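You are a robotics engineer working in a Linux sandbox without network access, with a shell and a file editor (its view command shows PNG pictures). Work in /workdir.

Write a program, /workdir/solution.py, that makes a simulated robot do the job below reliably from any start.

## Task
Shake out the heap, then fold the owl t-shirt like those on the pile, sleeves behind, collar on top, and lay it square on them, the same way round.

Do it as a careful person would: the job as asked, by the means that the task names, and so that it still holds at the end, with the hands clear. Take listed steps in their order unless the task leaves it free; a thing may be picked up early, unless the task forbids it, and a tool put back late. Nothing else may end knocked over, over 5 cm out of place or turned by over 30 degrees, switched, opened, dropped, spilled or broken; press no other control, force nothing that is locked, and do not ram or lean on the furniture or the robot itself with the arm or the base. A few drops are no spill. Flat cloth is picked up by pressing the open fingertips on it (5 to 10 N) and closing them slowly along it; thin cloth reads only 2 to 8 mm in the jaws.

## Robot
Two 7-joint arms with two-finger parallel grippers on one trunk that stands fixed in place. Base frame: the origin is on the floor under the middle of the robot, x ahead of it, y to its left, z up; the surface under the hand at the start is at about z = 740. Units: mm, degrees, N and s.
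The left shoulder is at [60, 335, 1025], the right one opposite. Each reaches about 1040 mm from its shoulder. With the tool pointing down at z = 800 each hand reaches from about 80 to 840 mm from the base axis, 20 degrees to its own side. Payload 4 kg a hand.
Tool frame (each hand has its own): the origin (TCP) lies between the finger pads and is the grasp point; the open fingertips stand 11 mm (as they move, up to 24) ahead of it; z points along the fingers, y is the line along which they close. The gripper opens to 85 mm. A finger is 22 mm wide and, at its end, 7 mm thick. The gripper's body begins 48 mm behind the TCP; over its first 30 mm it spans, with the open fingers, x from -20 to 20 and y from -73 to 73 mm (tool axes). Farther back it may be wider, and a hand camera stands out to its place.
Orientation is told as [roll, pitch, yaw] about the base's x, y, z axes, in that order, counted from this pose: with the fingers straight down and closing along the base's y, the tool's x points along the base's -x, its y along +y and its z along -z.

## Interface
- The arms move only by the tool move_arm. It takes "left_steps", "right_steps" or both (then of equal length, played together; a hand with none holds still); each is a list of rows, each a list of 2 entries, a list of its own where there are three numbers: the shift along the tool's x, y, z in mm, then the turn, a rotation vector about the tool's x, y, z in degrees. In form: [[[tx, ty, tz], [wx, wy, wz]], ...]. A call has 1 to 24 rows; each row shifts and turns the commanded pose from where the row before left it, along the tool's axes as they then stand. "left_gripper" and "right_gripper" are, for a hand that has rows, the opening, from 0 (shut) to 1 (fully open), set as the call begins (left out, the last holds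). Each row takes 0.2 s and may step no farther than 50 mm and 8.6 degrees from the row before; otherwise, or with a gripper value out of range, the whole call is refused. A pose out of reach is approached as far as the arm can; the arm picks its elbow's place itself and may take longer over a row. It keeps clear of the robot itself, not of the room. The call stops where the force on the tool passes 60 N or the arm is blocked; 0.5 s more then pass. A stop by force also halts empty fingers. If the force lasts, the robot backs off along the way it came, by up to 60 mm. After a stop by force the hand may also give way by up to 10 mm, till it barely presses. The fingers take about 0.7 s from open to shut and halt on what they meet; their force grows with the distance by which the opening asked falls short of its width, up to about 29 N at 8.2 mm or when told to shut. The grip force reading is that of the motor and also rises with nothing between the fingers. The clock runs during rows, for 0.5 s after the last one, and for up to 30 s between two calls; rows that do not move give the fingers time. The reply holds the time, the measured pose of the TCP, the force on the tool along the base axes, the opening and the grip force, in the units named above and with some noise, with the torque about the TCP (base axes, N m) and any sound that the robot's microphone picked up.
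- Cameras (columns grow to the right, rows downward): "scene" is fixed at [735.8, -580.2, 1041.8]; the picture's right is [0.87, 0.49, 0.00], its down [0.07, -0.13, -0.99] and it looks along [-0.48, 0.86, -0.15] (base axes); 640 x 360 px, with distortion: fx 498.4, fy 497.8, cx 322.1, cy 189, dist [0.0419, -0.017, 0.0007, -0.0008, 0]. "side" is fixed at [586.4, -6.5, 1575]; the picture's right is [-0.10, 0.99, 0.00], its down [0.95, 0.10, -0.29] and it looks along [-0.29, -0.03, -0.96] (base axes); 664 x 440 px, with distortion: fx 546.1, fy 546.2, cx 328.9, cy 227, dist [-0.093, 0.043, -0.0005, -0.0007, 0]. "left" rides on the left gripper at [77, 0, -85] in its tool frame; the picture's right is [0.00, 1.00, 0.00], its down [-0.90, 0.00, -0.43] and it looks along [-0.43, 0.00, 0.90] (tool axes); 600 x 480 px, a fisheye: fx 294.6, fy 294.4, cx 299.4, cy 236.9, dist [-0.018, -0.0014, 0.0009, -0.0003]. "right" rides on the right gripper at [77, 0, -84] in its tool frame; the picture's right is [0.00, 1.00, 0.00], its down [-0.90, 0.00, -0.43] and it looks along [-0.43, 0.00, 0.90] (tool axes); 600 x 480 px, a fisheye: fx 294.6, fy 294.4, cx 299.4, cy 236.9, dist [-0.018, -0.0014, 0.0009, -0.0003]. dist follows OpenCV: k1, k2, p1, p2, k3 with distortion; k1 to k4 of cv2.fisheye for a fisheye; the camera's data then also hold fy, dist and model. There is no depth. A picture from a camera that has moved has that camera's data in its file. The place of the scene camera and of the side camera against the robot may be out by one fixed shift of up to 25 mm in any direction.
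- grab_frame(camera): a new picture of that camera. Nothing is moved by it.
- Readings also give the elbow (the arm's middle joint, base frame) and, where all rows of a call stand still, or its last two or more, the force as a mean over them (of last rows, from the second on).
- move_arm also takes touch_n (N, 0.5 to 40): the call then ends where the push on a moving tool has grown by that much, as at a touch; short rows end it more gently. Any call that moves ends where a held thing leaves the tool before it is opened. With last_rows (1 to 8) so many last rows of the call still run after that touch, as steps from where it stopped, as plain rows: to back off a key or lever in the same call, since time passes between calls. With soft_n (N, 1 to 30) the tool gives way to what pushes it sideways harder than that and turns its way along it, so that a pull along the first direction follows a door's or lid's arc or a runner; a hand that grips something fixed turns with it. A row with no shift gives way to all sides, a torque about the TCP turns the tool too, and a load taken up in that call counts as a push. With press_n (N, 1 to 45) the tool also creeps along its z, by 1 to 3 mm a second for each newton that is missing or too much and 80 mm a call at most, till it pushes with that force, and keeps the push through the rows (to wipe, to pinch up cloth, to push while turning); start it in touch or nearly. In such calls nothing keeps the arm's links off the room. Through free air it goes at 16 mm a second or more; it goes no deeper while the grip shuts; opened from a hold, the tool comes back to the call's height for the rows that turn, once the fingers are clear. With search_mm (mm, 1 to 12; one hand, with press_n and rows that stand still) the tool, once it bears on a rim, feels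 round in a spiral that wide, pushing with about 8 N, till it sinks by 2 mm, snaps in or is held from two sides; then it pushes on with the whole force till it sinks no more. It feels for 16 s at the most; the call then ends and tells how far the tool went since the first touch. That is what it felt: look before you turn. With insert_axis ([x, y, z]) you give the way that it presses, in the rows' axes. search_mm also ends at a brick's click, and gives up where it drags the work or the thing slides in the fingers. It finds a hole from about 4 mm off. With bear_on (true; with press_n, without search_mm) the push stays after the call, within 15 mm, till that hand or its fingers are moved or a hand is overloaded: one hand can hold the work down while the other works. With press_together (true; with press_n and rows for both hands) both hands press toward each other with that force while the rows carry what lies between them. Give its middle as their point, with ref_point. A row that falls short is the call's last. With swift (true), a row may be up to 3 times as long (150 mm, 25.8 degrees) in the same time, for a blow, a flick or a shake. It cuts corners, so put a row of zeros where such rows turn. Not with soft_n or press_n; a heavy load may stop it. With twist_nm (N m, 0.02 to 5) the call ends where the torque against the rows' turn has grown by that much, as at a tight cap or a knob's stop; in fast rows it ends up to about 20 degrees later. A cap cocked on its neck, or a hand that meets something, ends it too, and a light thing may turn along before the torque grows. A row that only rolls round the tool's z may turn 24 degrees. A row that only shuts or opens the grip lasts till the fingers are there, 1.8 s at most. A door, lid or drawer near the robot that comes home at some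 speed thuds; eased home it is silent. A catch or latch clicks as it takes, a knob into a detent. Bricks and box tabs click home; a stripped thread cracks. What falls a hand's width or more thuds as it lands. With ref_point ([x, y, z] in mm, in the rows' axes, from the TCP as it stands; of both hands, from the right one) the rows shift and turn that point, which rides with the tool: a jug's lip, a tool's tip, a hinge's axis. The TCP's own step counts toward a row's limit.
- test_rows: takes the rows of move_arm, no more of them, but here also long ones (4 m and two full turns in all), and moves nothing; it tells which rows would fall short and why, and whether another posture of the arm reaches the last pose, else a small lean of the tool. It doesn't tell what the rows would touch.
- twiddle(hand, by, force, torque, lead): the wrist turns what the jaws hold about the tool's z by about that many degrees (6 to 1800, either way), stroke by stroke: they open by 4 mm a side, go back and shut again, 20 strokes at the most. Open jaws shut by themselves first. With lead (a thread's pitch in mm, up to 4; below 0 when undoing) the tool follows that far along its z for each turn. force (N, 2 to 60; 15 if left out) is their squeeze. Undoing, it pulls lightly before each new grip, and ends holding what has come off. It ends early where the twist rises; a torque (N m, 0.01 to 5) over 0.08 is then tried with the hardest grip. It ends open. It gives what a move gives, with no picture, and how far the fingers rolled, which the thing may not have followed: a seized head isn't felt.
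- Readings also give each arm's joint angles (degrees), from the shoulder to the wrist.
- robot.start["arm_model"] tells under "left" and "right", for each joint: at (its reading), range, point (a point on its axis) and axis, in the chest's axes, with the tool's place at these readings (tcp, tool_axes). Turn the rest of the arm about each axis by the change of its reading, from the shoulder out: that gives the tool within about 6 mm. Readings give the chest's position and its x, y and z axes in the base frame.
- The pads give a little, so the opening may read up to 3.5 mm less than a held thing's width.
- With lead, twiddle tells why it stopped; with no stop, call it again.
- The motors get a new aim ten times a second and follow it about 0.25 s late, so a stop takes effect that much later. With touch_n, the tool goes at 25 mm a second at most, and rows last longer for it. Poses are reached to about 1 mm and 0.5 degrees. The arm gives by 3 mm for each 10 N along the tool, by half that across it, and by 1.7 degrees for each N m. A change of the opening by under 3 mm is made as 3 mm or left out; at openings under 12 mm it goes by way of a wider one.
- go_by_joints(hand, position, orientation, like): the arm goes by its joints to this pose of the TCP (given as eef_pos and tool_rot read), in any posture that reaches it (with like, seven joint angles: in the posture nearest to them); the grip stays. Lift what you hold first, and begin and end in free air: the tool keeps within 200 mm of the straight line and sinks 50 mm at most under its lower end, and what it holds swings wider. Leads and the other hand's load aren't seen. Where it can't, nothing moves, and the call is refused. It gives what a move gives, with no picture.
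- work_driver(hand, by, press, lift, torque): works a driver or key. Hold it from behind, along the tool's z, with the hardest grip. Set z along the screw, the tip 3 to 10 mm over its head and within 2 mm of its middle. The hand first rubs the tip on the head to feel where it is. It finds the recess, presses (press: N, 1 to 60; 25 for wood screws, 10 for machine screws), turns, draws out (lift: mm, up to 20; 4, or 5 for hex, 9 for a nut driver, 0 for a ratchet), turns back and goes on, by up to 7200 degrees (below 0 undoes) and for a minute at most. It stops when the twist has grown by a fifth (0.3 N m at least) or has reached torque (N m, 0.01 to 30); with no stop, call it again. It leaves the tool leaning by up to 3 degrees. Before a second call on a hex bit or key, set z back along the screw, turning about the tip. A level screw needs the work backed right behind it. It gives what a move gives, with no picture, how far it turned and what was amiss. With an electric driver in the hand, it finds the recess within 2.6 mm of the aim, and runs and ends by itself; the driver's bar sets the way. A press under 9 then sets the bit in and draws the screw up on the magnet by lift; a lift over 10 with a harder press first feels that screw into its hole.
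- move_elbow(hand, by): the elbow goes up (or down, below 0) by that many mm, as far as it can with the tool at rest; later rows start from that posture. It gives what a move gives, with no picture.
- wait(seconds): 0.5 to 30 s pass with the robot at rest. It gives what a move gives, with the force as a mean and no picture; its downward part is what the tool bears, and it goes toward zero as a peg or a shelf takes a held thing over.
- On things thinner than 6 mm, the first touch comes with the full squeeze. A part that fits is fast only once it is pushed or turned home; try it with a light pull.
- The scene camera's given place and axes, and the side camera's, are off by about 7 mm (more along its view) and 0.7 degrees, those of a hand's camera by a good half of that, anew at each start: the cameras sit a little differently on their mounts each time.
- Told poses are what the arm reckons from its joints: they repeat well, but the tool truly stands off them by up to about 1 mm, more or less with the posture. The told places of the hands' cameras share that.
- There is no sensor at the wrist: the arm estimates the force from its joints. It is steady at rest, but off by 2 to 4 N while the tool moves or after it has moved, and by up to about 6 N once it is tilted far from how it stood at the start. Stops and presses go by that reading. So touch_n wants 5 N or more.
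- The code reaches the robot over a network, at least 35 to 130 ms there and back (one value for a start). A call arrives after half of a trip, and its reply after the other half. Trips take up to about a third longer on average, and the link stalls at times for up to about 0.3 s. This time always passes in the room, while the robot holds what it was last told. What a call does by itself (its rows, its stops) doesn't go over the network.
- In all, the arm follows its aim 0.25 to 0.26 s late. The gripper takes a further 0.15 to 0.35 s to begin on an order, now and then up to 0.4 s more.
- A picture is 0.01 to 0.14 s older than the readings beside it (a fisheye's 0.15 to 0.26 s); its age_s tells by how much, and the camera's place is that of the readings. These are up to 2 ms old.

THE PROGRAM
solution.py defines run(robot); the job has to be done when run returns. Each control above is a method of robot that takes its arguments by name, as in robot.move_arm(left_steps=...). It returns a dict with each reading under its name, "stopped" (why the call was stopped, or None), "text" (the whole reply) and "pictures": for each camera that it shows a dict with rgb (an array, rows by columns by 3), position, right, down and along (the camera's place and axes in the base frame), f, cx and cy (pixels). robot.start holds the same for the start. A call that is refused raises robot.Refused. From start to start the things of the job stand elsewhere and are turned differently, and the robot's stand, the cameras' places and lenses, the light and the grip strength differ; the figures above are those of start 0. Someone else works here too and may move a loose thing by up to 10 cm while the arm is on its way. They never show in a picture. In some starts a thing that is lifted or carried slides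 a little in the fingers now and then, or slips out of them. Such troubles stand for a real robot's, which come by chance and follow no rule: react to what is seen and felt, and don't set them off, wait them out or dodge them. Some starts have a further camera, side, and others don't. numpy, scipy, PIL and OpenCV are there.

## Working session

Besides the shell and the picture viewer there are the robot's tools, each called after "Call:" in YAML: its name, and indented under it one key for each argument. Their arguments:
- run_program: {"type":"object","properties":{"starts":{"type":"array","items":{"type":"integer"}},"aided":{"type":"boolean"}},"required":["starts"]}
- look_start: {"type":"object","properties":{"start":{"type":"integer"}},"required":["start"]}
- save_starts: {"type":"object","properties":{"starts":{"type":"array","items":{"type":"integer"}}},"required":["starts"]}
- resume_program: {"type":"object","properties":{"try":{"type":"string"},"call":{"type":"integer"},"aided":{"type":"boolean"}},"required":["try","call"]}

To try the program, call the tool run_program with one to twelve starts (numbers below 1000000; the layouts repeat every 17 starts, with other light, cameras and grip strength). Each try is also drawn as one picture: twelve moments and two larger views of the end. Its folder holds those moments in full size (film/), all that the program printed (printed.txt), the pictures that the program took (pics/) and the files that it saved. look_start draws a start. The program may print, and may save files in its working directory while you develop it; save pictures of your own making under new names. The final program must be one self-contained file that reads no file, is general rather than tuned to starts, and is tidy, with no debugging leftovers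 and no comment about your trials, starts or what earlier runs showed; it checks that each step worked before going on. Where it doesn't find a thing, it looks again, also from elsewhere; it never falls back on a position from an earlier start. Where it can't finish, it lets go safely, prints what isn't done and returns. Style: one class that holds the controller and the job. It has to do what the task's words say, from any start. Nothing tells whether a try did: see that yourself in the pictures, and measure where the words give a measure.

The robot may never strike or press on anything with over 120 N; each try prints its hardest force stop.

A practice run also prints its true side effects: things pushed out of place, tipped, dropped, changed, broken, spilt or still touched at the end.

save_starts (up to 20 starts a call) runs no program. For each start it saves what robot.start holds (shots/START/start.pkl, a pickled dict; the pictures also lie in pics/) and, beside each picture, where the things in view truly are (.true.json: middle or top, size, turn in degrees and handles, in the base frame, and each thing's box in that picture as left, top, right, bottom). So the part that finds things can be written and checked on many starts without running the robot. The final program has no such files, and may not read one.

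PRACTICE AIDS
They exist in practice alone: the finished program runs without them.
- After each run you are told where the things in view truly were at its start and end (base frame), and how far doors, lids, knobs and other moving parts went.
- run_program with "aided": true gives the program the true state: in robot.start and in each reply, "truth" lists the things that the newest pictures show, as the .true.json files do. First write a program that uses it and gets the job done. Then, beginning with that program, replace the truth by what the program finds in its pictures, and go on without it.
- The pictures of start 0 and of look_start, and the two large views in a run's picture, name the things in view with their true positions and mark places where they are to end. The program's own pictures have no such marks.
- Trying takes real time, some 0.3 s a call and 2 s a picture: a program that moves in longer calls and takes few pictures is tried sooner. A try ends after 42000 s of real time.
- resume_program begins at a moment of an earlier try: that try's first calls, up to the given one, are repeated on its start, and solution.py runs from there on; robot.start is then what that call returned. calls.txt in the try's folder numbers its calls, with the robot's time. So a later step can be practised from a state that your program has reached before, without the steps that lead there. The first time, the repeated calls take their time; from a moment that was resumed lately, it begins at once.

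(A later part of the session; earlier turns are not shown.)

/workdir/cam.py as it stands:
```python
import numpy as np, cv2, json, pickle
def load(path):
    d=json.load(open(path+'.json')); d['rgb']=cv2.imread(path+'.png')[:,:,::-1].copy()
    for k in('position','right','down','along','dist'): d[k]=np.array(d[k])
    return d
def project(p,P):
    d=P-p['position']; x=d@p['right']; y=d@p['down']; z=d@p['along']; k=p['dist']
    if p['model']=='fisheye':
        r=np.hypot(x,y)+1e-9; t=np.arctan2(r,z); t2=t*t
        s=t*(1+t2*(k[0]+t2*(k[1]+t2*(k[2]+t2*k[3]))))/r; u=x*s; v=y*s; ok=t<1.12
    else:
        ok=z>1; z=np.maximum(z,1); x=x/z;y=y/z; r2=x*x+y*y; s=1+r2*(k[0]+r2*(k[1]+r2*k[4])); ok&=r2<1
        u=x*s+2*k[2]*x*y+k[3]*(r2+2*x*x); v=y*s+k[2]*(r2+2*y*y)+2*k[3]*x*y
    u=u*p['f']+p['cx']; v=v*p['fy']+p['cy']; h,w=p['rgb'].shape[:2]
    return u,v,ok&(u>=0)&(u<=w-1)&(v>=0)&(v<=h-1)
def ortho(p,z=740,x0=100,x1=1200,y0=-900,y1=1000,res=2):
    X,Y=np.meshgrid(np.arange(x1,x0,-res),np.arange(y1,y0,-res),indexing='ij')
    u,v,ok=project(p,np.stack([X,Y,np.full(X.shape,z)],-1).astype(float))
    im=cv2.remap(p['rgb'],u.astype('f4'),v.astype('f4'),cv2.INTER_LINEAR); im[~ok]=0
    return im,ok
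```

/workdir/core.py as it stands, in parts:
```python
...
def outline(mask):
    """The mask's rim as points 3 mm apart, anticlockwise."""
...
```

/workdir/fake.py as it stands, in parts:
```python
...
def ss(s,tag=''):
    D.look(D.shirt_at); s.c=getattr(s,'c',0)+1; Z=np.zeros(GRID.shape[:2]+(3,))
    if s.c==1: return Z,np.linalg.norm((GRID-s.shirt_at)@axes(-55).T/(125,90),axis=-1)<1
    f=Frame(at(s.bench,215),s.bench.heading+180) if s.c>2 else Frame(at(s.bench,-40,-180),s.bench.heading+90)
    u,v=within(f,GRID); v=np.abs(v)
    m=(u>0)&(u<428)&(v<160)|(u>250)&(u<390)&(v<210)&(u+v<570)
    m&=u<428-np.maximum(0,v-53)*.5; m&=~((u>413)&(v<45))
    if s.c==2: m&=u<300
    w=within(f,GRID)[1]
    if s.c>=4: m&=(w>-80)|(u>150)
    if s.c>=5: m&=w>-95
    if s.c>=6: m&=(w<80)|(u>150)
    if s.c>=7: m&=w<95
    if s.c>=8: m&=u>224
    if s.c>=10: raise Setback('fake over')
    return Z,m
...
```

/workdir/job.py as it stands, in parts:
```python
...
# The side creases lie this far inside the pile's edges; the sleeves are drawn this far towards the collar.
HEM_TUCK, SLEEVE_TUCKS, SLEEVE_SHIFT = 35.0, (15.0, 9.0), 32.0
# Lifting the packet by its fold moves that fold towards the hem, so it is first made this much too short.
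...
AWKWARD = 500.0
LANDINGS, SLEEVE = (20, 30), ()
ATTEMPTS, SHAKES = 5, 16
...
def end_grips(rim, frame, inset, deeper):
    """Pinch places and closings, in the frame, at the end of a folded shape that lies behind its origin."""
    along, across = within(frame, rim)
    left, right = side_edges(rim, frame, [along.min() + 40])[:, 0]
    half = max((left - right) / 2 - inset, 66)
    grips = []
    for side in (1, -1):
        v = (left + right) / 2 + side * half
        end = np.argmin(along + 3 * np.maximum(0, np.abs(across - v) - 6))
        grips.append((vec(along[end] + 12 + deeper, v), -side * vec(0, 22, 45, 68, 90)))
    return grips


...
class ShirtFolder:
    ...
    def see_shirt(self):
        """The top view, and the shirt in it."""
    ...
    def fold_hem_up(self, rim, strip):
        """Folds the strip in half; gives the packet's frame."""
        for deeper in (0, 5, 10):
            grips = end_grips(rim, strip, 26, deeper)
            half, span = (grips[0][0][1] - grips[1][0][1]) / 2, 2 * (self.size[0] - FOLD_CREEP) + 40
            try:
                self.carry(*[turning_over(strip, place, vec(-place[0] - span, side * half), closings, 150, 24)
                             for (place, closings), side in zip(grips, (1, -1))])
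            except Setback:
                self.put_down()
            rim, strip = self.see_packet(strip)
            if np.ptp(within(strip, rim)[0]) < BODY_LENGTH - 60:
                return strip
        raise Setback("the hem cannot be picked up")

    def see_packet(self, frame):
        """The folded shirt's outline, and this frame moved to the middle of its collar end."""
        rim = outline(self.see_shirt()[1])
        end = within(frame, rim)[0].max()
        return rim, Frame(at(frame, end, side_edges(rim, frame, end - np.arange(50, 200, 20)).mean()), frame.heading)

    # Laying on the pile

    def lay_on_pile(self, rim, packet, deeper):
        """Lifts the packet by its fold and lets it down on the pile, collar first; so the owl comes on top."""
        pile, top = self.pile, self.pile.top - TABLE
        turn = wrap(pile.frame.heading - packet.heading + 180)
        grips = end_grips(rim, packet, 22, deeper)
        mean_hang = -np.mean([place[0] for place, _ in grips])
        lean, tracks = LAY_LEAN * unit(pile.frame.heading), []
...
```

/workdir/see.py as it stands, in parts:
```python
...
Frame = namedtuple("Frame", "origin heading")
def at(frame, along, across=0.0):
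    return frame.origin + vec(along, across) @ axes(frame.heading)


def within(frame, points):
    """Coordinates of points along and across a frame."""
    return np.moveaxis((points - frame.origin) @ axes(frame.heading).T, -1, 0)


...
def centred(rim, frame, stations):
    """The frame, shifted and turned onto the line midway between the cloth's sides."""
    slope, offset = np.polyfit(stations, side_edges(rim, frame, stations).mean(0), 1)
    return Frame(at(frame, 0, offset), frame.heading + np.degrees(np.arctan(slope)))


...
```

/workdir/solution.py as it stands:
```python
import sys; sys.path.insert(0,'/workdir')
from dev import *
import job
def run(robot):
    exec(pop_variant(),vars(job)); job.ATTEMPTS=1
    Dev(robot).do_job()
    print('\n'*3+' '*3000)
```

View /workdir/view/a.png

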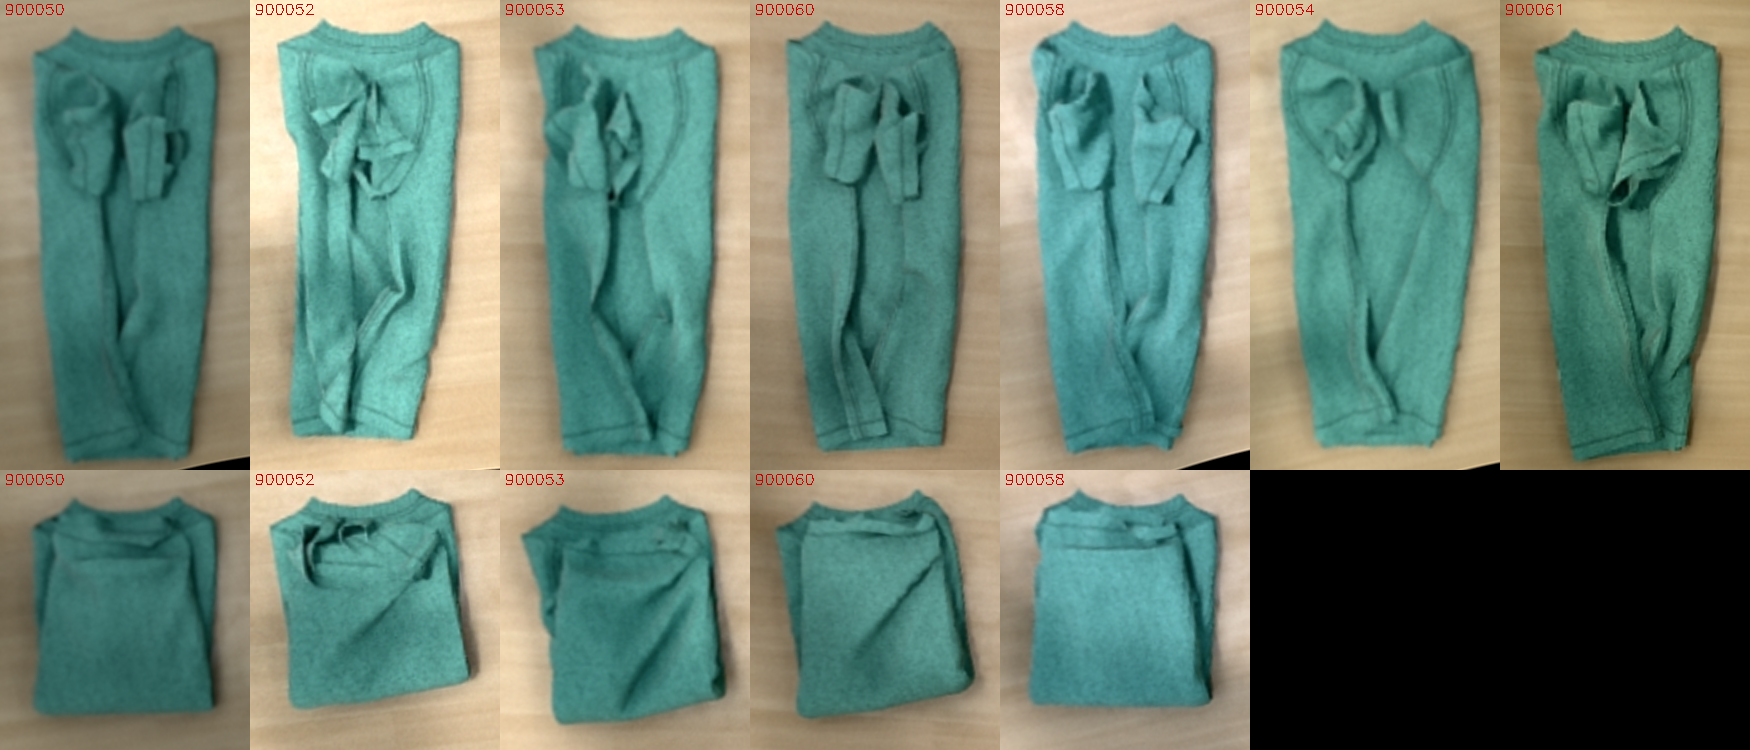

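```bash
cd /workdir && for n in 900053 900060 900052 900058 900050; do echo == $n; sed -n '/# strip/,/# packet/p' runs/019_start$n/printed.txt | grep -E "strip|truth|plan cost|pinch>stay|carry>move|let_go|PUTDOWN|!" | head -16 | cut -c1-230; done
```

```text
== 900053
   # strip ([400.0, 18.0], -178.9) [70, 78, 84, 85, 91] [-69, -78, -84, -85, -89] len 431 collar [0.0, 4.3]
   plan cost 100 cpu 0.3 {'right': [813, -41, 747, 249, 10, 26], 'left': [811, 91, 746, 113, 9, -22]}
fold_hem_up>carry>pinch>stay t=188.7 real=1659 | r [813, -39, 747, 249, 10, 27] F[-1.2, 1.4, 8.4] w1.5 j1 6 j2 78 j6 59 e-14 | l [811, 89, 746, 113, 10, -22] F[3.2, 0.0, 7.3] w2.0 j1 5 j2 75 j6 60 e-7
attempt>fold_hem_up>carry>move t=193.4 real=1907 | r [453, -48, 763, 249, 10, 25] F[-0.1, -0.9, 1.7] w1.5 j1 1 j2 43 j6 1 e-21 | l [451, 87, 764, 113, 9, -22] F[2.8, 0.3, -0.1] w2.0 j1 0 j2 40 j6 5 e-15
fold_hem_up>carry>let_go>stay t=194.8 real=1953 | r [453, -48, 763, 249, 10, 25] F[-0.2, -1.1, 1.6] w23.6 j1 1 j2 43 j6 1 e-21 | l [451, 87, 764, 113, 9, -22] F[2.5, 1.2, 0.1] w24.0 j1 0 j2 40 j6 5 e-15
fold_hem_up>carry>let_go>move t=197.3 real=1973 | r [421, -47, 839, 249, 10, 26] F[-0.2, 0.9, 0.9] w23.6 j1 -5 j2 31 j6 10 e-19 | l [418, 84, 839, 113, 9, -22] F[3.3, 0.6, -0.6] w24.0 j1 -2 j2 27 j6 14 e-10
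   truth [[441, 4, 747], [518, -55, 762], [509, -51, 756], [512, 19, 768]] neck [411.0, -7.0, 742.0] open 0.25 top 793.0 corners [[408, 82], [439, -99], [623, -47], [594, 111]]
   truth [[441, 4, 747], [518, -55, 762], [509, -51, 756], [512, 19, 768]] neck [411.0, -7.0, 742.0] open 0.25 top 793.0 corners [[408, 82], [439, -99], [623, -47], [594, 111]]
== 900060
   # strip ([346.0, 74.0], -175.7) [66, 76, 84, 84, 84] [-69, -79, -84, -84, -84] len 432 collar [-0.1, -1.8]
   plan cost 57 cpu 0.3 {'right': [764, 41, 746, 252, 7, 21], 'left': [751, 173, 742, 274, 0, 0]}
fold_hem_up>carry>pinch>stay t=187.0 real=1642 | r [764, 42, 745, 252, 6, 21] F[-2.5, -1.0, 6.1] w1.6 j1 17 j2 77 j6 63 e-3 | l [751, 171, 743, 274, 0, 0] F[-2.0, 0.4, 7.0] w3.6 j1 14 j2 73 j6 77 e1
attempt>fold_hem_up>carry>move t=191.1 real=1735 | r [397, 9, 763, 252, 7, 21] F[0.4, 0.9, 0.6] w1.6 j1 22 j2 39 j6 5 e-9 | l [390, 143, 759, 275, 0, 0] F[0.1, -0.6, 0.1] w3.6 j1 32 j2 34 j6 27 e-0
fold_hem_up>carry>let_go>stay t=192.3 real=1762 | r [397, 9, 763, 253, 6, 21] F[-0.5, 0.4, 0.6] w23.6 j1 22 j2 39 j6 5 e-8 | l [390, 143, 759, 275, 0, 0] F[-0.4, -0.5, -0.7] w24.4 j1 32 j2 34 j6 27 e-0
fold_hem_up>carry>let_go>move t=194.1 real=1789 | r [366, 8, 838, 252, 7, 21] F[-0.7, 1.6, -2.6] w23.6 j1 22 j2 26 j6 14 e-6 | l [359, 141, 834, 274, 0, 0] F[-0.2, -0.8, 0.1] w24.4 j1 36 j2 22 j6 38 e-0
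   truth [[377, 57, 752], [400, 27, 753], [423, 53, 749], [434, 125, 753]] neck [357.0, 60.0, 742.0] open 0.25 top 784.0 corners [[344, 130], [381, -20], [572, 19], [534, 177]]
   truth [[377, 57, 752], [400, 27, 753], [423, 53, 749], [434, 125, 753]] neck [357.0, 60.0, 742.0] open 0.25 top 784.0 corners [[344, 130], [381, -20], [572, 19], [534, 177]]
== 900052
   # strip ([455.0, 353.0], 173.2) [81, 76, 75, 74, 93] [-51, -68, -77, -82, -87] len 425 collar [0.2, 2.9]
   plan cost 149 cpu 0.2 {'right': [848, 224, 750, 218, 39, 31], 'left': [863, 355, 746, 151, 18, -10]}
fold_hem_up>carry>pinch>stay t=313.6 real=2739 | r [847, 226, 750, 218, 39, 31] F[1.1, 1.0, 4.1] w0.0 j1 35 j2 82 j6 19 e3 | l [864, 354, 746, 151, 18, -10] F[-0.8, -2.8, 6.4] w2.0 j1 -8 j2 74 j6 59 e-4
   PUTDOWN Setback('there is no cloth in the right hand') 
   truth [[849, 274, 748], [840, 247, 764], [543, 290, 770], [587, 351, 760]] neck [462.0, 350.0, 742.0] open 0.47 top 774.0 corners [[464, 251], [855, 217], [881, 350], [482, 438]]
   plan cost 149 cpu 0.2 {'right': [842, 225, 750, 218, 39, 31], 'left': [863, 355, 746, 151, 18, -10]}
fold_hem_up>carry>pinch>stay t=337.6 real=2815 | r [842, 227, 750, 219, 39, 31] F[0.8, -0.5, 6.6] w1.6 j1 35 j2 81 j6 17 e3 | l [864, 353, 746, 151, 18, -10] F[-1.7, -3.1, 6.3] w2.0 j1 -8 j2 74 j6 59 e-5
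attempt>fold_hem_up>carry>move t=341.6 real=2850 | r [508, 277, 768, 218, 39, 31] F[1.3, -1.0, 1.5] w1.6 j1 71 j2 58 j6 -17 e-4 | l [517, 411, 764, 151, 18, -9] F[-0.5, -0.4, 2.5] w2.0 j1 -36 j2 39 j6 11 e-10
fold_hem_up>carry>let_go>stay t=342.8 real=2863 | r [507, 276, 768, 218, 39, 31] F[1.0, -1.9, 0.7] w23.6 j1 71 j2 58 j6 -16 e-5 | l [517, 411, 764, 151, 18, -9] F[-0.3, 0.0, 2.7] w24.0 j1 -36 j2 39 j6 12 e-10
fold_hem_up>carry>let_go>move t=344.6 real=2876 | r [475, 284, 843, 218, 39, 31] F[0.8, -0.9, 2.2] w23.6 j1 81 j2 50 j6 -7 e-13 | l [485, 416, 838, 151, 18, -9] F[-1.3, -0.6, -1.0] w24.0 j1 -40 j2 26 j6 23 e-6
   truth [[475, 344, 782], [486, 281, 752], [535, 296, 756], [566, 361, 758]] neck [452.0, 342.0, 742.0] open 0.25 top 794.0 corners [[462, 431], [464, 244], [648, 261], [640, 432]]
   truth [[475, 344, 782], [486, 281, 752], [535, 296, 756], [566, 361, 758]] neck [452.0, 342.0, 742.0] open 0.25 top 794.0 corners [[462, 431], [464, 244], [648, 261], [640, 432]]
== 900058
   # strip ([297.0, 173.0], 168.1) [67, 78, 84, 88, 88] [-66, -78, -85, -87, -89] len 435 collar [0.0, 2.7]
   plan cost 42 cpu 0.3 {'right': [687, 22, 742, 213, 2, 1], 'left': [704, 153, 742, 258, 0, 0]}
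fold_hem_up>carry>pinch>stay t=189.9 real=1567 | r [687, 25, 743, 213, 2, 1] F[-1.5, 2.0, 5.9] w2.0 j1 29 j2 73 j6 74 e3 | l [704, 153, 743, 258, 0, 0] F[0.4, 0.3, 7.7] w2.8 j1 21 j2 65 j6 67 e-3
attempt>fold_hem_up>carry>move t=194.0 real=1656 | r [336, 95, 761, 213, 1, 1] F[0.2, 1.4, 0.9] w2.0 j1 58 j2 44 j6 40 e1 | l [373, 224, 760, 258, 0, 0] F[0.9, -0.5, 1.1] w2.4 j1 28 j2 31 j6 22 e-2
fold_hem_up>carry>let_go>stay t=195.4 real=1690 | r [336, 95, 759, 213, 1, 1] F[-0.5, 0.9, -0.1] w23.9 j1 57 j2 44 j6 40 e2 | l [373, 225, 760, 258, 0, 0] F[0.7, 1.0, 0.6] w23.7 j1 28 j2 31 j6 22 e-1
fold_hem_up>carry>let_go>move t=197.2 real=1723 | r [303, 104, 835, 213, 2, 1] F[-1.0, -1.4, -0.7] w23.9 j1 62 j2 36 j6 49 e1 | l [342, 231, 834, 258, 0, 0] F[1.3, 1.0, 1.2] w23.7 j1 35 j2 17 j6 35 e-1
   truth [[337, 144, 759], [333, 172, 743], [373, 123, 749], [411, 220, 751]] neck [313.0, 172.0, 742.0] open 0.26 top 780.0 corners [[299, 94], [491, 48], [522, 218], [341, 256]]
   truth [[337, 144, 759], [333, 172, 743], [373, 123, 749], [411, 220, 751]] neck [313.0, 172.0, 742.0] open 0.26 top 780.0 corners [[299, 94], [491, 48], [522, 218], [341, 256]]
== 900050
   # strip ([310.0, 196.0], 171.3) [66, 74, 85, 87, 88] [-68, -78, -84, -86, -91] len 437 collar [0.0, -0.6]
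   plan cost 39 cpu 0.3 {'right': [710, 69, 745, 261, 2, 16], 'left': [730, 200, 742, 261, 0, 0]}
fold_hem_up>carry>pinch>stay t=191.2 real=1650 | r [710, 69, 744, 261, 2, 16] F[-2.2, 0.0, 7.9] w1.7 j1 24 j2 74 j6 66 e1 | l [732, 199, 744, 261, 0, 0] F[-0.6, 1.2, 9.0] w2.9 j1 16 j2 68 j6 70 e-3
attempt>fold_hem_up>carry>move t=195.2 real=1731 | r [350, 123, 763, 261, 3, 15] F[0.5, 0.6, 1.7] w1.7 j1 48 j2 42 j6 21 e-1 | l [369, 254, 760, 261, 0, 0] F[2.6, -0.7, 2.0] w2.4 j1 24 j2 30 j6 21 e-2
fold_hem_up>carry>let_go>stay t=196.5 real=1762 | r [350, 123, 764, 261, 2, 16] F[0.4, 0.5, 1.6] w23.5 j1 47 j2 42 j6 21 e-1 | l [368, 254, 760, 261, 0, 0] F[2.2, -0.5, 1.8] w23.5 j1 24 j2 30 j6 21 e-2
fold_hem_up>carry>let_go>move t=198.3 real=1787 | r [318, 128, 837, 261, 2, 16] F[-0.4, 0.7, 0.8] w23.5 j1 52 j2 32 j6 30 e-0 | l [338, 259, 834, 261, 0, 0] F[0.9, 0.0, 1.5] w23.5 j1 32 j2 16 j6 34 e-2
   truth [[358, 172, 769], [367, 152, 752], [394, 148, 749], [417, 222, 753]] neck [325.0, 196.0, 742.0] open 0.25 top 789.0 corners [[324, 107], [511, 87], [535, 258], [343, 282]]
   truth [[358, 172, 769], [367, 152, 752], [394, 148, 749], [417, 222, 753]] neck [325.0, 196.0, 742.0] open 0.25 top 789.0 corners [[324, 107], [511, 87], [535, 258], [343, 282]]
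```

```bash
cd /workdir && python - <<'EOF'
s=open('job.py').read()
s=s.replace('35.0, (15.0, 9.0), 32.0','32.0, (14.0, 8.0), 32.0')
s=s.replace('''half = max((left - right) / 2 - inset, 66)''','''half = max((left - right) / 2 - inset - deeper, 42)''')
s=s.replace('''grips = end_grips(rim, strip, 26, deeper)''','''grips = end_grips(rim, strip, HEM_INSET, deeper)''')
s=s.replace('''LANDINGS, SLEEVE = (20, 30), ()''','''LANDINGS, SLEEVE, HEM_INSET = (20, 30), (), 16''')
old=s[s.index("    def see_packet"):s.index("    # Laying on the pile")]
new='''    def see_packet(self, frame):
        """The folded shirt's outline, and this frame moved onto its middle line at the collar end."""
        rim = outline(self.see_shirt()[1])
        frame = centred(rim, frame, within(frame, rim)[0].max() - np.arange(50, 190, 10))
        return rim, Frame(at(frame, within(frame, rim)[0].max()), frame.heading)

'''
s=s.replace(old,new)
open('job.py','w').write(s)
s=open('fake.py').read()
s=s.replace("(w>-80)|(u>150)","(w>-68)|(u>100)").replace("(w<80)|(u>150)","(w<68)|(u>100)")
open('fake.py','w').write(s)
EOF
for v in 16 24; do for i in 0 1 2 3 5 6 7 8 9 10 11 12 13 14 15 16; do echo "HEM_INSET=$v" > queue.txt; python fake.py $i > f.log 2>&1; echo -n "inset $v L$i: "; sed -n '/# strip/,$p' f.log | grep -m1 "plan cost" | cut -c1-140 || tail -3 f.log; done; done
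```

```text
inset 16 L0:    plan cost 58 cpu 0.2 {'right': [752, -10, 747, 90, 0, 28], 'left': [752, 92, 745, 270, 0, -14]}
inset 16 L1:    plan cost 130 cpu 0.2 {'right': [852, -140, 746, 225, 16, 16], 'left': [852, -38, 748, 135, 23, -23]}
inset 16 L2:    plan cost 59 cpu 0.2 {'right': [690, 64, 747, 80, 5, 28], 'left': [708, 165, 742, 260, 0, 0]}
inset 16 L3:    plan cost 98 cpu 0.2 {'right': [790, 34, 746, 238, 13, 20], 'left': [808, 135, 748, 282, 7, -31]}
inset 16 L5:    plan cost 99 cpu 0.2 {'right': [802, -50, 746, 68, 9, 22], 'left': [802, 52, 746, 112, 9, -22]}
inset 16 L6:    plan cost 57 cpu 0.2 {'right': [738, -209, 745, 110, -5, 15], 'left': [702, -113, 745, 110, 5, -15]}
inset 16 L7:    plan cost 99 cpu 0.2 {'right': [802, -30, 747, 248, 10, 24], 'left': [802, 72, 746, 292, 8, -20]}
inset 16 L8:    plan cost 45 cpu 0.2 {'right': [672, -20, 742, 90, 0, 0], 'left': [672, 82, 745, 270, 0, -14]}
inset 16 L9:    plan cost 43 cpu 0.2 {'right': [692, 70, 745, 90, 0, 14], 'left': [692, 172, 743, 270, 0, -4]}
inset 16 L10:    plan cost 64 cpu 0.2 {'right': [660, 24, 747, 80, 5, 28], 'left': [678, 125, 743, 260, 1, 4]}
inset 16 L11:    plan cost 49 cpu 0.2 {'right': [662, -50, 745, 90, 0, 16], 'left': [662, 52, 742, 270, 0, 0]}
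inset 16 L12:    plan cost 58 cpu 0.2 {'right': [752, 20, 748, 90, 0, 34], 'left': [752, 122, 744, 270, 0, -8]}
inset 16 L13:    plan cost 42 cpu 0.2 {'right': [702, 20, 744, 90, 0, 8], 'left': [702, 122, 742, 270, 0, 0]}
inset 16 L14:    plan cost 63 cpu 0.2 {'right': [660, 144, 745, 260, 2, 14], 'left': [678, 245, 747, 260, -5, -28]}
inset 16 L15:    plan cost 49 cpu 0.2 {'right': [662, -50, 745, 90, 0, 16], 'left': [662, 52, 742, 270, 0, 0]}
inset 16 L16:    plan cost 42 cpu 0.2 {'right': [702, 30, 744, 90, 0, 10], 'left': [702, 132, 742, 270, 0, 0]}
inset 24 L0:    plan cost 61 cpu 0.2 {'right': [752, -2, 748, 90, 0, 30], 'left': [752, 84, 745, 270, 0, -14]}
inset 24 L1:    plan cost 133 cpu 0.2 {'right': [852, -132, 749, 68, 15, 37], 'left': [852, -46, 748, 135, 24, -24]}
inset 24 L2:    plan cost 60 cpu 0.2 {'right': [692, 72, 747, 80, 5, 28], 'left': [707, 157, 742, 260, 0, 0]}
inset 24 L3:    plan cost 97 cpu 0.2 {'right': [792, 42, 746, 238, 13, 20], 'left': [807, 127, 748, 282, 6, -29]}
inset 24 L5:    plan cost 105 cpu 0.2 {'right': [802, -42, 746, 68, 9, 22], 'left': [802, 44, 746, 112, 9, -22]}
inset 24 L6:    plan cost 64 cpu 0.2 {'right': [735, -202, 745, 110, -6, 17], 'left': [705, -120, 745, 110, 6, -17]}
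inset 24 L7:    plan cost 104 cpu 0.2 {'right': [802, -22, 747, 248, 10, 24], 'left': [802, 64, 746, 292, 8, -20]}
inset 24 L8:    plan cost 52 cpu 0.2 {'right': [672, -12, 742, 90, 0, 0], 'left': [672, 74, 745, 270, 0, -14]}
inset 24 L9:    plan cost 50 cpu 0.2 {'right': [692, 78, 745, 90, 0, 16], 'left': [692, 164, 742, 270, 0, 0]}
inset 24 L10:    plan cost 101 cpu 0.2 {'right': [662, 32, 742, 215, 0, 0], 'left': [677, 117, 750, 80, -9, -49]}
inset 24 L11:    plan cost 55 cpu 0.2 {'right': [662, -42, 745, 90, 0, 18], 'left': [662, 44, 742, 270, 0, 0]}
inset 24 L12:    plan cost 63 cpu 0.2 {'right': [752, 28, 748, 90, 0, 36], 'left': [752, 114, 744, 270, 0, -10]}
inset 24 L13:    plan cost 48 cpu 0.2 {'right': [702, 28, 744, 90, 0, 10], 'left': [702, 114, 742, 270, 0, 0]}
inset 24 L14:    plan cost 71 cpu 0.2 {'right': [662, 152, 745, 260, 3, 16], 'left': [677, 237, 748, 260, -5, -30]}
inset 24 L15:    plan cost 55 cpu 0.2 {'right': [662, -42, 745, 90, 0, 18], 'left': [662, 44, 742, 270, 0, 0]}
inset 24 L16:    plan cost 48 cpu 0.2 {'right': [702, 38, 744, 90, 0, 12], 'left': [702, 124, 742, 270, 0, 0]}
```

```bash
cd /workdir && python - <<'EOF'
open('/workdir/queue.txt','w').write('\n'.join(['HEM_INSET=15','HEM_INSET=23']*6)+'\n')
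EOF
```

```text
(no output)
```

Call:
run_program:
  starts: [900062,900063,900064,900065,900066,900068,900069,900070,900071,900072,900077,900078]
  aided: true

```text
start 900062: the program ran to its end; ended at 264 s after 140 calls; force stops 0; side effects: none; picture: runs/020_start900062/film.png
truly, at the start (base frame, mm): owl t-shirt middle [448.0, 189.0, 772.0], its own corners (two of the hem, then the upper outer ends) [[526.0, 171.0, 741.0], [454.0, 184.0, 741.0], [430.0, 298.0, 741.0], [479.0, 100.0, 741.0]], the middle of its top edge [375.0, 235.0, 745.0], 21% lying open; folded t-shirt middle [429.0, -120.0, 777.0], turned -87.0 degrees; folded t-shirt middle [440.0, -114.0, 756.0], turned -89.0 degrees; pressing mat middle [434.0, -115.0, 743.0], turned -88.0 degrees
truly, at the end (base frame, mm): owl t-shirt middle [423.0, -119.0, 804.0], its own corners (two of the hem, then the upper outer ends) [[487.0, -73.0, 792.0], [495.0, -129.0, 793.0], [483.0, -171.0, 812.0], [437.0, -78.0, 808.0]], the middle of its top edge [541.0, -118.0, 789.0], 29% lying open; tree layer middle [526.0, -465.0, 799.0], turned -90.0 degrees; scalloped mount middle [574.0, -465.0, 799.0], turned -90.0 degrees; battery light bar middle [479.0, -465.0, 757.0], turned -90.0 degrees; light box case middle [550.0, -670.0, 802.0], turned -90.0 degrees; grass layer middle [625.0, -465.0, 799.0], turned -90.0 degrees; sky layer middle [670.0, -465.0, 799.0], turned -90.0 degrees

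start 900063: the program ran to its end; ended at 250 s after 137 calls; force stops 0; side effects: none; picture: runs/020_start900063/film.png
truly, at the start (base frame, mm): owl t-shirt middle [473.0, -166.0, 772.0], its own corners (two of the hem, then the upper outer ends) [[552.0, -175.0, 741.0], [479.0, -170.0, 741.0], [442.0, -60.0, 741.0], [514.0, -251.0, 741.0]], the middle of its top edge [395.0, -128.0, 745.0], 20% lying open; folded t-shirt middle [433.0, -478.0, 777.0], turned -105.0 degrees; folded t-shirt middle [442.0, -478.0, 756.0], turned -107.0 degrees; pressing mat middle [439.0, -475.0, 743.0], turned -106.0 degrees
truly, at the end (base frame, mm): owl t-shirt middle [432.0, -478.0, 803.0], its own corners (two of the hem, then the upper outer ends) [[498.0, -459.0, 794.0], [494.0, -522.0, 791.0], [451.0, -534.0, 814.0], [472.0, -449.0, 815.0]], the middle of its top edge [543.0, -519.0, 787.0], 30% lying open; folded t-shirt middle [433.0, -478.0, 777.0], turned -105.0 degrees; folded t-shirt middle [442.0, -478.0, 756.0], turned -107.0 degrees; pressing mat middle [439.0, -475.0, 743.0], turned -106.0 degrees; tree layer middle [526.0, -765.0, 799.0], turned -90.0 degrees; scalloped mount middle [573.0, -765.0, 799.0], turned -90.0 degrees; battery light bar middle [479.0, -765.0, 757.0], turned -90.0 degrees; grass layer middle [624.0, -765.0, 799.0], turned -90.0 degrees; sky layer middle [670.0, -765.0, 799.0], turned -90.0 degrees

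start 900064: the program ran to its end; ended at 253 s after 140 calls; force stops 0; side effects: none; picture: runs/020_start900064/film.png
truly, at the start (base frame, mm): owl t-shirt middle [530.0, 7.0, 772.0], its own corners (two of the hem, then the upper outer ends) [[609.0, 8.0, 741.0], [536.0, 3.0, 741.0], [485.0, 108.0, 741.0], [581.0, -73.0, 741.0]], the middle of its top edge [447.0, 33.0, 745.0], 21% lying open; folded t-shirt middle [471.0, -298.0, 777.0], turned -86.0 degrees; folded t-shirt middle [483.0, -291.0, 756.0], turned -89.0 degrees; pressing mat middle [476.0, -293.0, 743.0], turned -87.0 degrees
truly, at the end (base frame, mm): owl t-shirt middle [461.0, -303.0, 803.0], its own corners (two of the hem, then the upper outer ends) [[530.0, -267.0, 792.0], [541.0, -326.0, 792.0], [518.0, -346.0, 810.0], [475.0, -261.0, 807.0]], the middle of its top edge [576.0, -310.0, 789.0], 28% lying open; tree layer middle [576.0, -565.0, 799.0], turned -90.0 degrees; scalloped mount middle [623.0, -565.0, 799.0], turned -90.0 degrees; battery light bar middle [529.0, -565.0, 757.0], turned -90.0 degrees; grass layer middle [674.0, -565.0, 799.0], turned -90.0 degrees; folded t-shirt middle [471.0, -298.0, 777.0], turned -86.0 degrees; sky layer middle [720.0, -565.0, 799.0], turned -90.0 degrees; light box case middle [600.0, -770.0, 802.0], turned -90.0 degrees; folded t-shirt middle [483.0, -292.0, 756.0], turned -89.0 degrees; pressing mat middle [476.0, -293.0, 743.0], turned -87.0 degrees

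start 900065: the program ran to its end; ended at 250 s after 138 calls; force stops 0; side effects: none; picture: runs/020_start900065/film.png
truly, at the start (base frame, mm): owl t-shirt middle [508.0, -49.0, 772.0], its own corners (two of the hem, then the upper outer ends) [[584.0, -27.0, 741.0], [515.0, -51.0, 741.0], [438.0, 37.0, 741.0], [578.0, -112.0, 741.0]], the middle of its top edge [421.0, -45.0, 745.0], 21% lying open; folded t-shirt middle [520.0, -324.0, 777.0], turned -79.0 degrees; folded t-shirt middle [530.0, -312.0, 756.0], turned -81.0 degrees; pressing mat middle [524.0, -319.0, 743.0], turned -80.0 degrees
truly, at the end (base frame, mm): owl t-shirt middle [516.0, -327.0, 804.0], its own corners (two of the hem, then the upper outer ends) [[583.0, -290.0, 793.0], [601.0, -347.0, 795.0], [552.0, -356.0, 812.0], [514.0, -307.0, 811.0]], the middle of its top edge [625.0, -324.0, 789.0], 28% lying open; tree layer middle [626.0, -665.0, 799.0], turned -90.0 degrees; battery light bar middle [579.0, -665.0, 757.0], turned -90.0 degrees; folded t-shirt middle [520.0, -324.0, 777.0], turned -79.0 degrees; scalloped mount middle [674.0, -665.0, 799.0], turned -90.0 degrees; folded t-shirt middle [530.0, -312.0, 756.0], turned -81.0 degrees; pressing mat middle [524.0, -319.0, 743.0], turned -80.0 degrees; grass layer middle [725.0, -665.0, 799.0], turned -90.0 degrees; sky layer middle [770.0, -665.0, 799.0], turned -90.0 degrees

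start 900066: the program ran to its end; ended at 303 s after 159 calls; force stops 0; side effects: none; picture: runs/020_start900066/film.png
truly, at the start (base frame, mm): owl t-shirt middle [620.0, -271.0, 772.0], its own corners (two of the hem, then the upper outer ends) [[699.0, -266.0, 741.0], [627.0, -275.0, 741.0], [570.0, -173.0, 741.0], [676.0, -348.0, 741.0]], the middle of its top edge [536.0, -249.0, 745.0], 20% lying open; folded t-shirt middle [564.0, -611.0, 777.0], turned -102.0 degrees; folded t-shirt middle [574.0, -612.0, 756.0], turned -105.0 degrees; pressing mat middle [570.0, -607.0, 743.0], turned -103.0 degrees
truly, at the end (base frame, mm): owl t-shirt middle [542.0, -608.0, 803.0], its own corners (two of the hem, then the upper outer ends) [[631.0, -582.0, 793.0], [616.0, -679.0, 795.0], [574.0, -669.0, 816.0], [600.0, -554.0, 806.0]], the middle of its top edge [641.0, -637.0, 789.0], 28% lying open; folded t-shirt middle [564.0, -611.0, 777.0], turned -102.0 degrees; folded t-shirt middle [574.0, -612.0, 756.0], turned -105.0 degrees; pressing mat middle [570.0, -607.0, 743.0], turned -103.0 degrees

start 900068: the program ran to its end; ended at 257 s after 144 calls; force stops 0; side effects: none; picture: runs/020_start900068/film.png
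truly, at the start (base frame, mm): owl t-shirt middle [615.0, -39.0, 772.0], its own corners (two of the hem, then the upper outer ends) [[694.0, -51.0, 741.0], [621.0, -44.0, 741.0], [586.0, 67.0, 741.0], [654.0, -126.0, 741.0]], the middle of its top edge [538.0, -1.0, 745.0], 20% lying open; folded t-shirt middle [604.0, -254.0, 777.0], turned -107.0 degrees; folded t-shirt middle [613.0, -253.0, 756.0], turned -110.0 degrees; pressing mat middle [610.0, -252.0, 743.0], turned -108.0 degrees
truly, at the end (base frame, mm): owl t-shirt middle [597.0, -252.0, 802.0], its own corners (two of the hem, then the upper outer ends) [[707.0, -217.0, 789.0], [653.0, -329.0, 794.0], [623.0, -324.0, 804.0], [613.0, -237.0, 804.0]], the middle of its top edge [702.0, -286.0, 789.0], 29% lying open; tree layer middle [676.0, -615.0, 799.0], turned -90.0 degrees; battery light bar middle [629.0, -615.0, 757.0], turned -90.0 degrees; scalloped mount middle [724.0, -615.0, 799.0], turned -90.0 degrees; grass layer middle [775.0, -615.0, 799.0], turned -90.0 degrees; folded t-shirt middle [603.0, -253.0, 777.0], turned -107.0 degrees

start 900069: the program ran to its end; ended at 374 s after 201 calls; force stops 0; side effects: none; picture: runs/020_start900069/film.png
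truly, at the start (base frame, mm): owl t-shirt middle [672.0, 290.0, 772.0], its own corners (two of the hem, then the upper outer ends) [[751.0, 297.0, 741.0], [679.0, 287.0, 741.0], [619.0, 387.0, 741.0], [730.0, 215.0, 741.0]], the middle of its top edge [588.0, 309.0, 745.0], 21% lying open; folded t-shirt middle [633.0, -27.0, 777.0], turned -90.0 degrees; folded t-shirt middle [643.0, -24.0, 756.0], turned -93.0 degrees; pressing mat middle [638.0, -22.0, 743.0], turned -92.0 degrees
truly, at the end (base frame, mm): owl t-shirt middle [625.0, -30.0, 803.0], its own corners (two of the hem, then the upper outer ends) [[701.0, 32.0, 795.0], [700.0, -103.0, 795.0], [683.0, -81.0, 807.0], [632.0, 25.0, 808.0]], the middle of its top edge [733.0, -27.0, 789.0], 29% lying open; light box case middle [750.0, -570.0, 802.0], turned -90.0 degrees; tree layer middle [726.0, -365.0, 799.0], turned -90.0 degrees; battery light bar middle [679.0, -365.0, 757.0], turned -90.0 degrees

start 900070: the program ran to its end; ended at 272 s after 142 calls; force stops 0; side effects: none; picture: runs/020_start900070/film.png
truly, at the start (base frame, mm): owl t-shirt middle [550.0, -50.0, 772.0], its own corners (two of the hem, then the upper outer ends) [[629.0, -49.0, 741.0], [556.0, -54.0, 741.0], [504.0, 51.0, 741.0], [602.0, -129.0, 741.0]], the middle of its top edge [467.0, -24.0, 745.0], 21% lying open; folded t-shirt middle [561.0, -474.0, 777.0], turned -71.0 degrees; folded t-shirt middle [570.0, -464.0, 756.0], turned -74.0 degrees; pressing mat middle [565.0, -468.0, 743.0], turned -73.0 degrees
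truly, at the end (base frame, mm): owl t-shirt middle [541.0, -477.0, 802.0], its own corners (two of the hem, then the upper outer ends) [[607.0, -404.0, 792.0], [643.0, -481.0, 792.0], [608.0, -494.0, 807.0], [541.0, -437.0, 802.0]], the middle of its top edge [639.0, -451.0, 789.0], 28% lying open; folded t-shirt middle [561.0, -474.0, 777.0], turned -71.0 degrees; folded t-shirt middle [570.0, -464.0, 756.0], turned -74.0 degrees; pressing mat middle [565.0, -468.0, 743.0], turned -73.0 degrees; tree layer middle [676.0, -715.0, 799.0], turned -90.0 degrees; battery light bar middle [629.0, -715.0, 757.0], turned -90.0 degrees; scalloped mount middle [724.0, -715.0, 799.0], turned -90.0 degrees

start 900071: the program ran to its end; ended at 299 s after 146 calls; force stops 0; side effects: none; picture: runs/020_start900071/film.png
truly, at the start (base frame, mm): owl t-shirt middle [481.0, 536.0, 772.0], its own corners (two of the hem, then the upper outer ends) [[556.0, 510.0, 741.0], [485.0, 530.0, 741.0], [472.0, 646.0, 741.0], [503.0, 444.0, 741.0]], the middle of its top edge [411.0, 588.0, 745.0], 20% lying open; folded t-shirt middle [448.0, 109.0, 777.0], turned -85.0 degrees; folded t-shirt middle [461.0, 116.0, 756.0], turned -87.0 degrees; pressing mat middle [453.0, 114.0, 743.0], turned -86.0 degrees; tree layer middle [576.0, -115.0, 799.0], turned -90.0 degrees; battery light bar middle [529.0, -115.0, 757.0], turned -90.0 degrees; scalloped mount middle [624.0, -115.0, 799.0], turned -90.0 degrees; grass layer middle [674.0, -115.0, 799.0], turned -90.0 degrees; sky layer middle [720.0, -115.0, 799.0], turned -90.0 degrees
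truly, at the end (base frame, mm): owl t-shirt middle [435.0, 106.0, 803.0], its own corners (two of the hem, then the upper outer ends) [[499.0, 116.0, 797.0], [502.0, 73.0, 796.0], [491.0, 54.0, 793.0], [500.0, 97.0, 810.0]], the middle of its top edge [551.0, 120.0, 789.0], 29% lying open; light box case middle [600.0, -320.0, 802.0], turned -90.0 degrees

start 900072: the program ran to its end; ended at 291 s after 156 calls; force stops 0; side effects: none; picture: runs/020_start900072/film.png
truly, at the start (base frame, mm): owl t-shirt middle [523.0, 38.0, 772.0], its own corners (two of the hem, then the upper outer ends) [[598.0, 10.0, 741.0], [528.0, 32.0, 741.0], [519.0, 148.0, 741.0], [542.0, -55.0, 741.0]], the middle of its top edge [456.0, 93.0, 745.0], 20% lying open; folded t-shirt middle [547.0, -361.0, 777.0], turned -67.0 degrees; folded t-shirt middle [555.0, -353.0, 756.0], turned -70.0 degrees; pressing mat middle [550.0, -354.0, 743.0], turned -68.0 degrees
truly, at the end (base frame, mm): owl t-shirt middle [533.0, -365.0, 801.0], its own corners (two of the hem, then the upper outer ends) [[566.0, -283.0, 799.0], [601.0, -358.0, 791.0], [603.0, -382.0, 801.0], [568.0, -309.0, 795.0]], the middle of its top edge [654.0, -322.0, 788.0], 30% lying open; folded t-shirt middle [547.0, -361.0, 777.0], turned -67.0 degrees; tree layer middle [676.0, -615.0, 799.0], turned -90.0 degrees; battery light bar middle [629.0, -615.0, 757.0], turned -90.0 degrees; folded t-shirt middle [555.0, -353.0, 756.0], turned -70.0 degrees; pressing mat middle [550.0, -354.0, 743.0], turned -68.0 degrees; scalloped mount middle [723.0, -615.0, 799.0], turned -90.0 degrees; grass layer middle [774.0, -615.0, 799.0], turned -90.0 degrees

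start 900077: the program ran to its end; ended at 248 s after 143 calls; force stops 0; side effects: none; picture: runs/020_start900077/film.png
truly, at the start (base frame, mm): owl t-shirt middle [577.0, 16.0, 772.0], its own corners (two of the hem, then the upper outer ends) [[656.0, 21.0, 741.0], [584.0, 12.0, 741.0], [527.0, 114.0, 741.0], [633.0, -61.0, 741.0]], the middle of its top edge [493.0, 38.0, 745.0], 21% lying open; folded t-shirt middle [506.0, -305.0, 777.0], turned -88.0 degrees; folded t-shirt middle [516.0, -300.0, 756.0], turned -91.0 degrees; pressing mat middle [511.0, -300.0, 743.0], turned -90.0 degrees
truly, at the end (base frame, mm): owl t-shirt middle [495.0, -304.0, 801.0], its own corners (two of the hem, then the upper outer ends) [[564.0, -238.0, 793.0], [562.0, -337.0, 793.0], [521.0, -320.0, 797.0], [511.0, -277.0, 800.0]], the middle of its top edge [619.0, -306.0, 789.0], 32% lying open; tree layer middle [626.0, -565.0, 799.0], turned -90.0 degrees; battery light bar middle [579.0, -565.0, 757.0], turned -90.0 degrees; scalloped mount middle [674.0, -565.0, 799.0], turned -90.0 degrees; folded t-shirt middle [506.0, -305.0, 777.0], turned -88.0 degrees; grass layer middle [725.0, -565.0, 799.0], turned -90.0 degrees; folded t-shirt middle [516.0, -300.0, 756.0], turned -91.0 degrees; pressing mat middle [511.0, -300.0, 743.0], turned -90.0 degrees; light box case middle [650.0, -770.0, 802.0], turned -90.0 degrees; sky layer middle [770.0, -565.0, 799.0], turned -90.0 degrees

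start 900078: the program ran to its end; ended at 270 s after 141 calls; force stops 0; side effects: none; picture: runs/020_start900078/film.png
truly, at the start (base frame, mm): owl t-shirt middle [518.0, -97.0, 772.0], its own corners (two of the hem, then the upper outer ends) [[596.0, -83.0, 741.0], [525.0, -100.0, 741.0], [456.0, -6.0, 741.0], [583.0, -167.0, 741.0]], the middle of its top edge [432.0, -86.0, 745.0], 21% lying open; folded t-shirt middle [506.0, -343.0, 777.0], turned -108.0 degrees; folded t-shirt middle [516.0, -341.0, 756.0], turned -110.0 degrees; pressing mat middle [512.0, -340.0, 743.0], turned -109.0 degrees
truly, at the end (base frame, mm): owl t-shirt middle [494.0, -330.0, 802.0], its own corners (two of the hem, then the upper outer ends) [[583.0, -305.0, 793.0], [557.0, -358.0, 792.0], [552.0, -396.0, 791.0], [516.0, -308.0, 799.0]], the middle of its top edge [607.0, -355.0, 789.0], 29% lying open; tree layer middle [576.0, -665.0, 799.0], turned -90.0 degrees; scalloped mount middle [624.0, -665.0, 799.0], turned -90.0 degrees; battery light bar middle [529.0, -665.0, 757.0], turned -90.0 degrees; folded t-shirt middle [506.0, -343.0, 777.0], turned -108.0 degrees; folded t-shirt middle [516.0, -341.0, 756.0], turned -110.0 degrees; grass layer middle [675.0, -665.0, 799.0], turned -90.0 degrees; pressing mat middle [512.0, -340.0, 743.0], turned -109.0 degrees; sky layer middle [720.0, -665.0, 799.0], turned -90.0 degrees
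```

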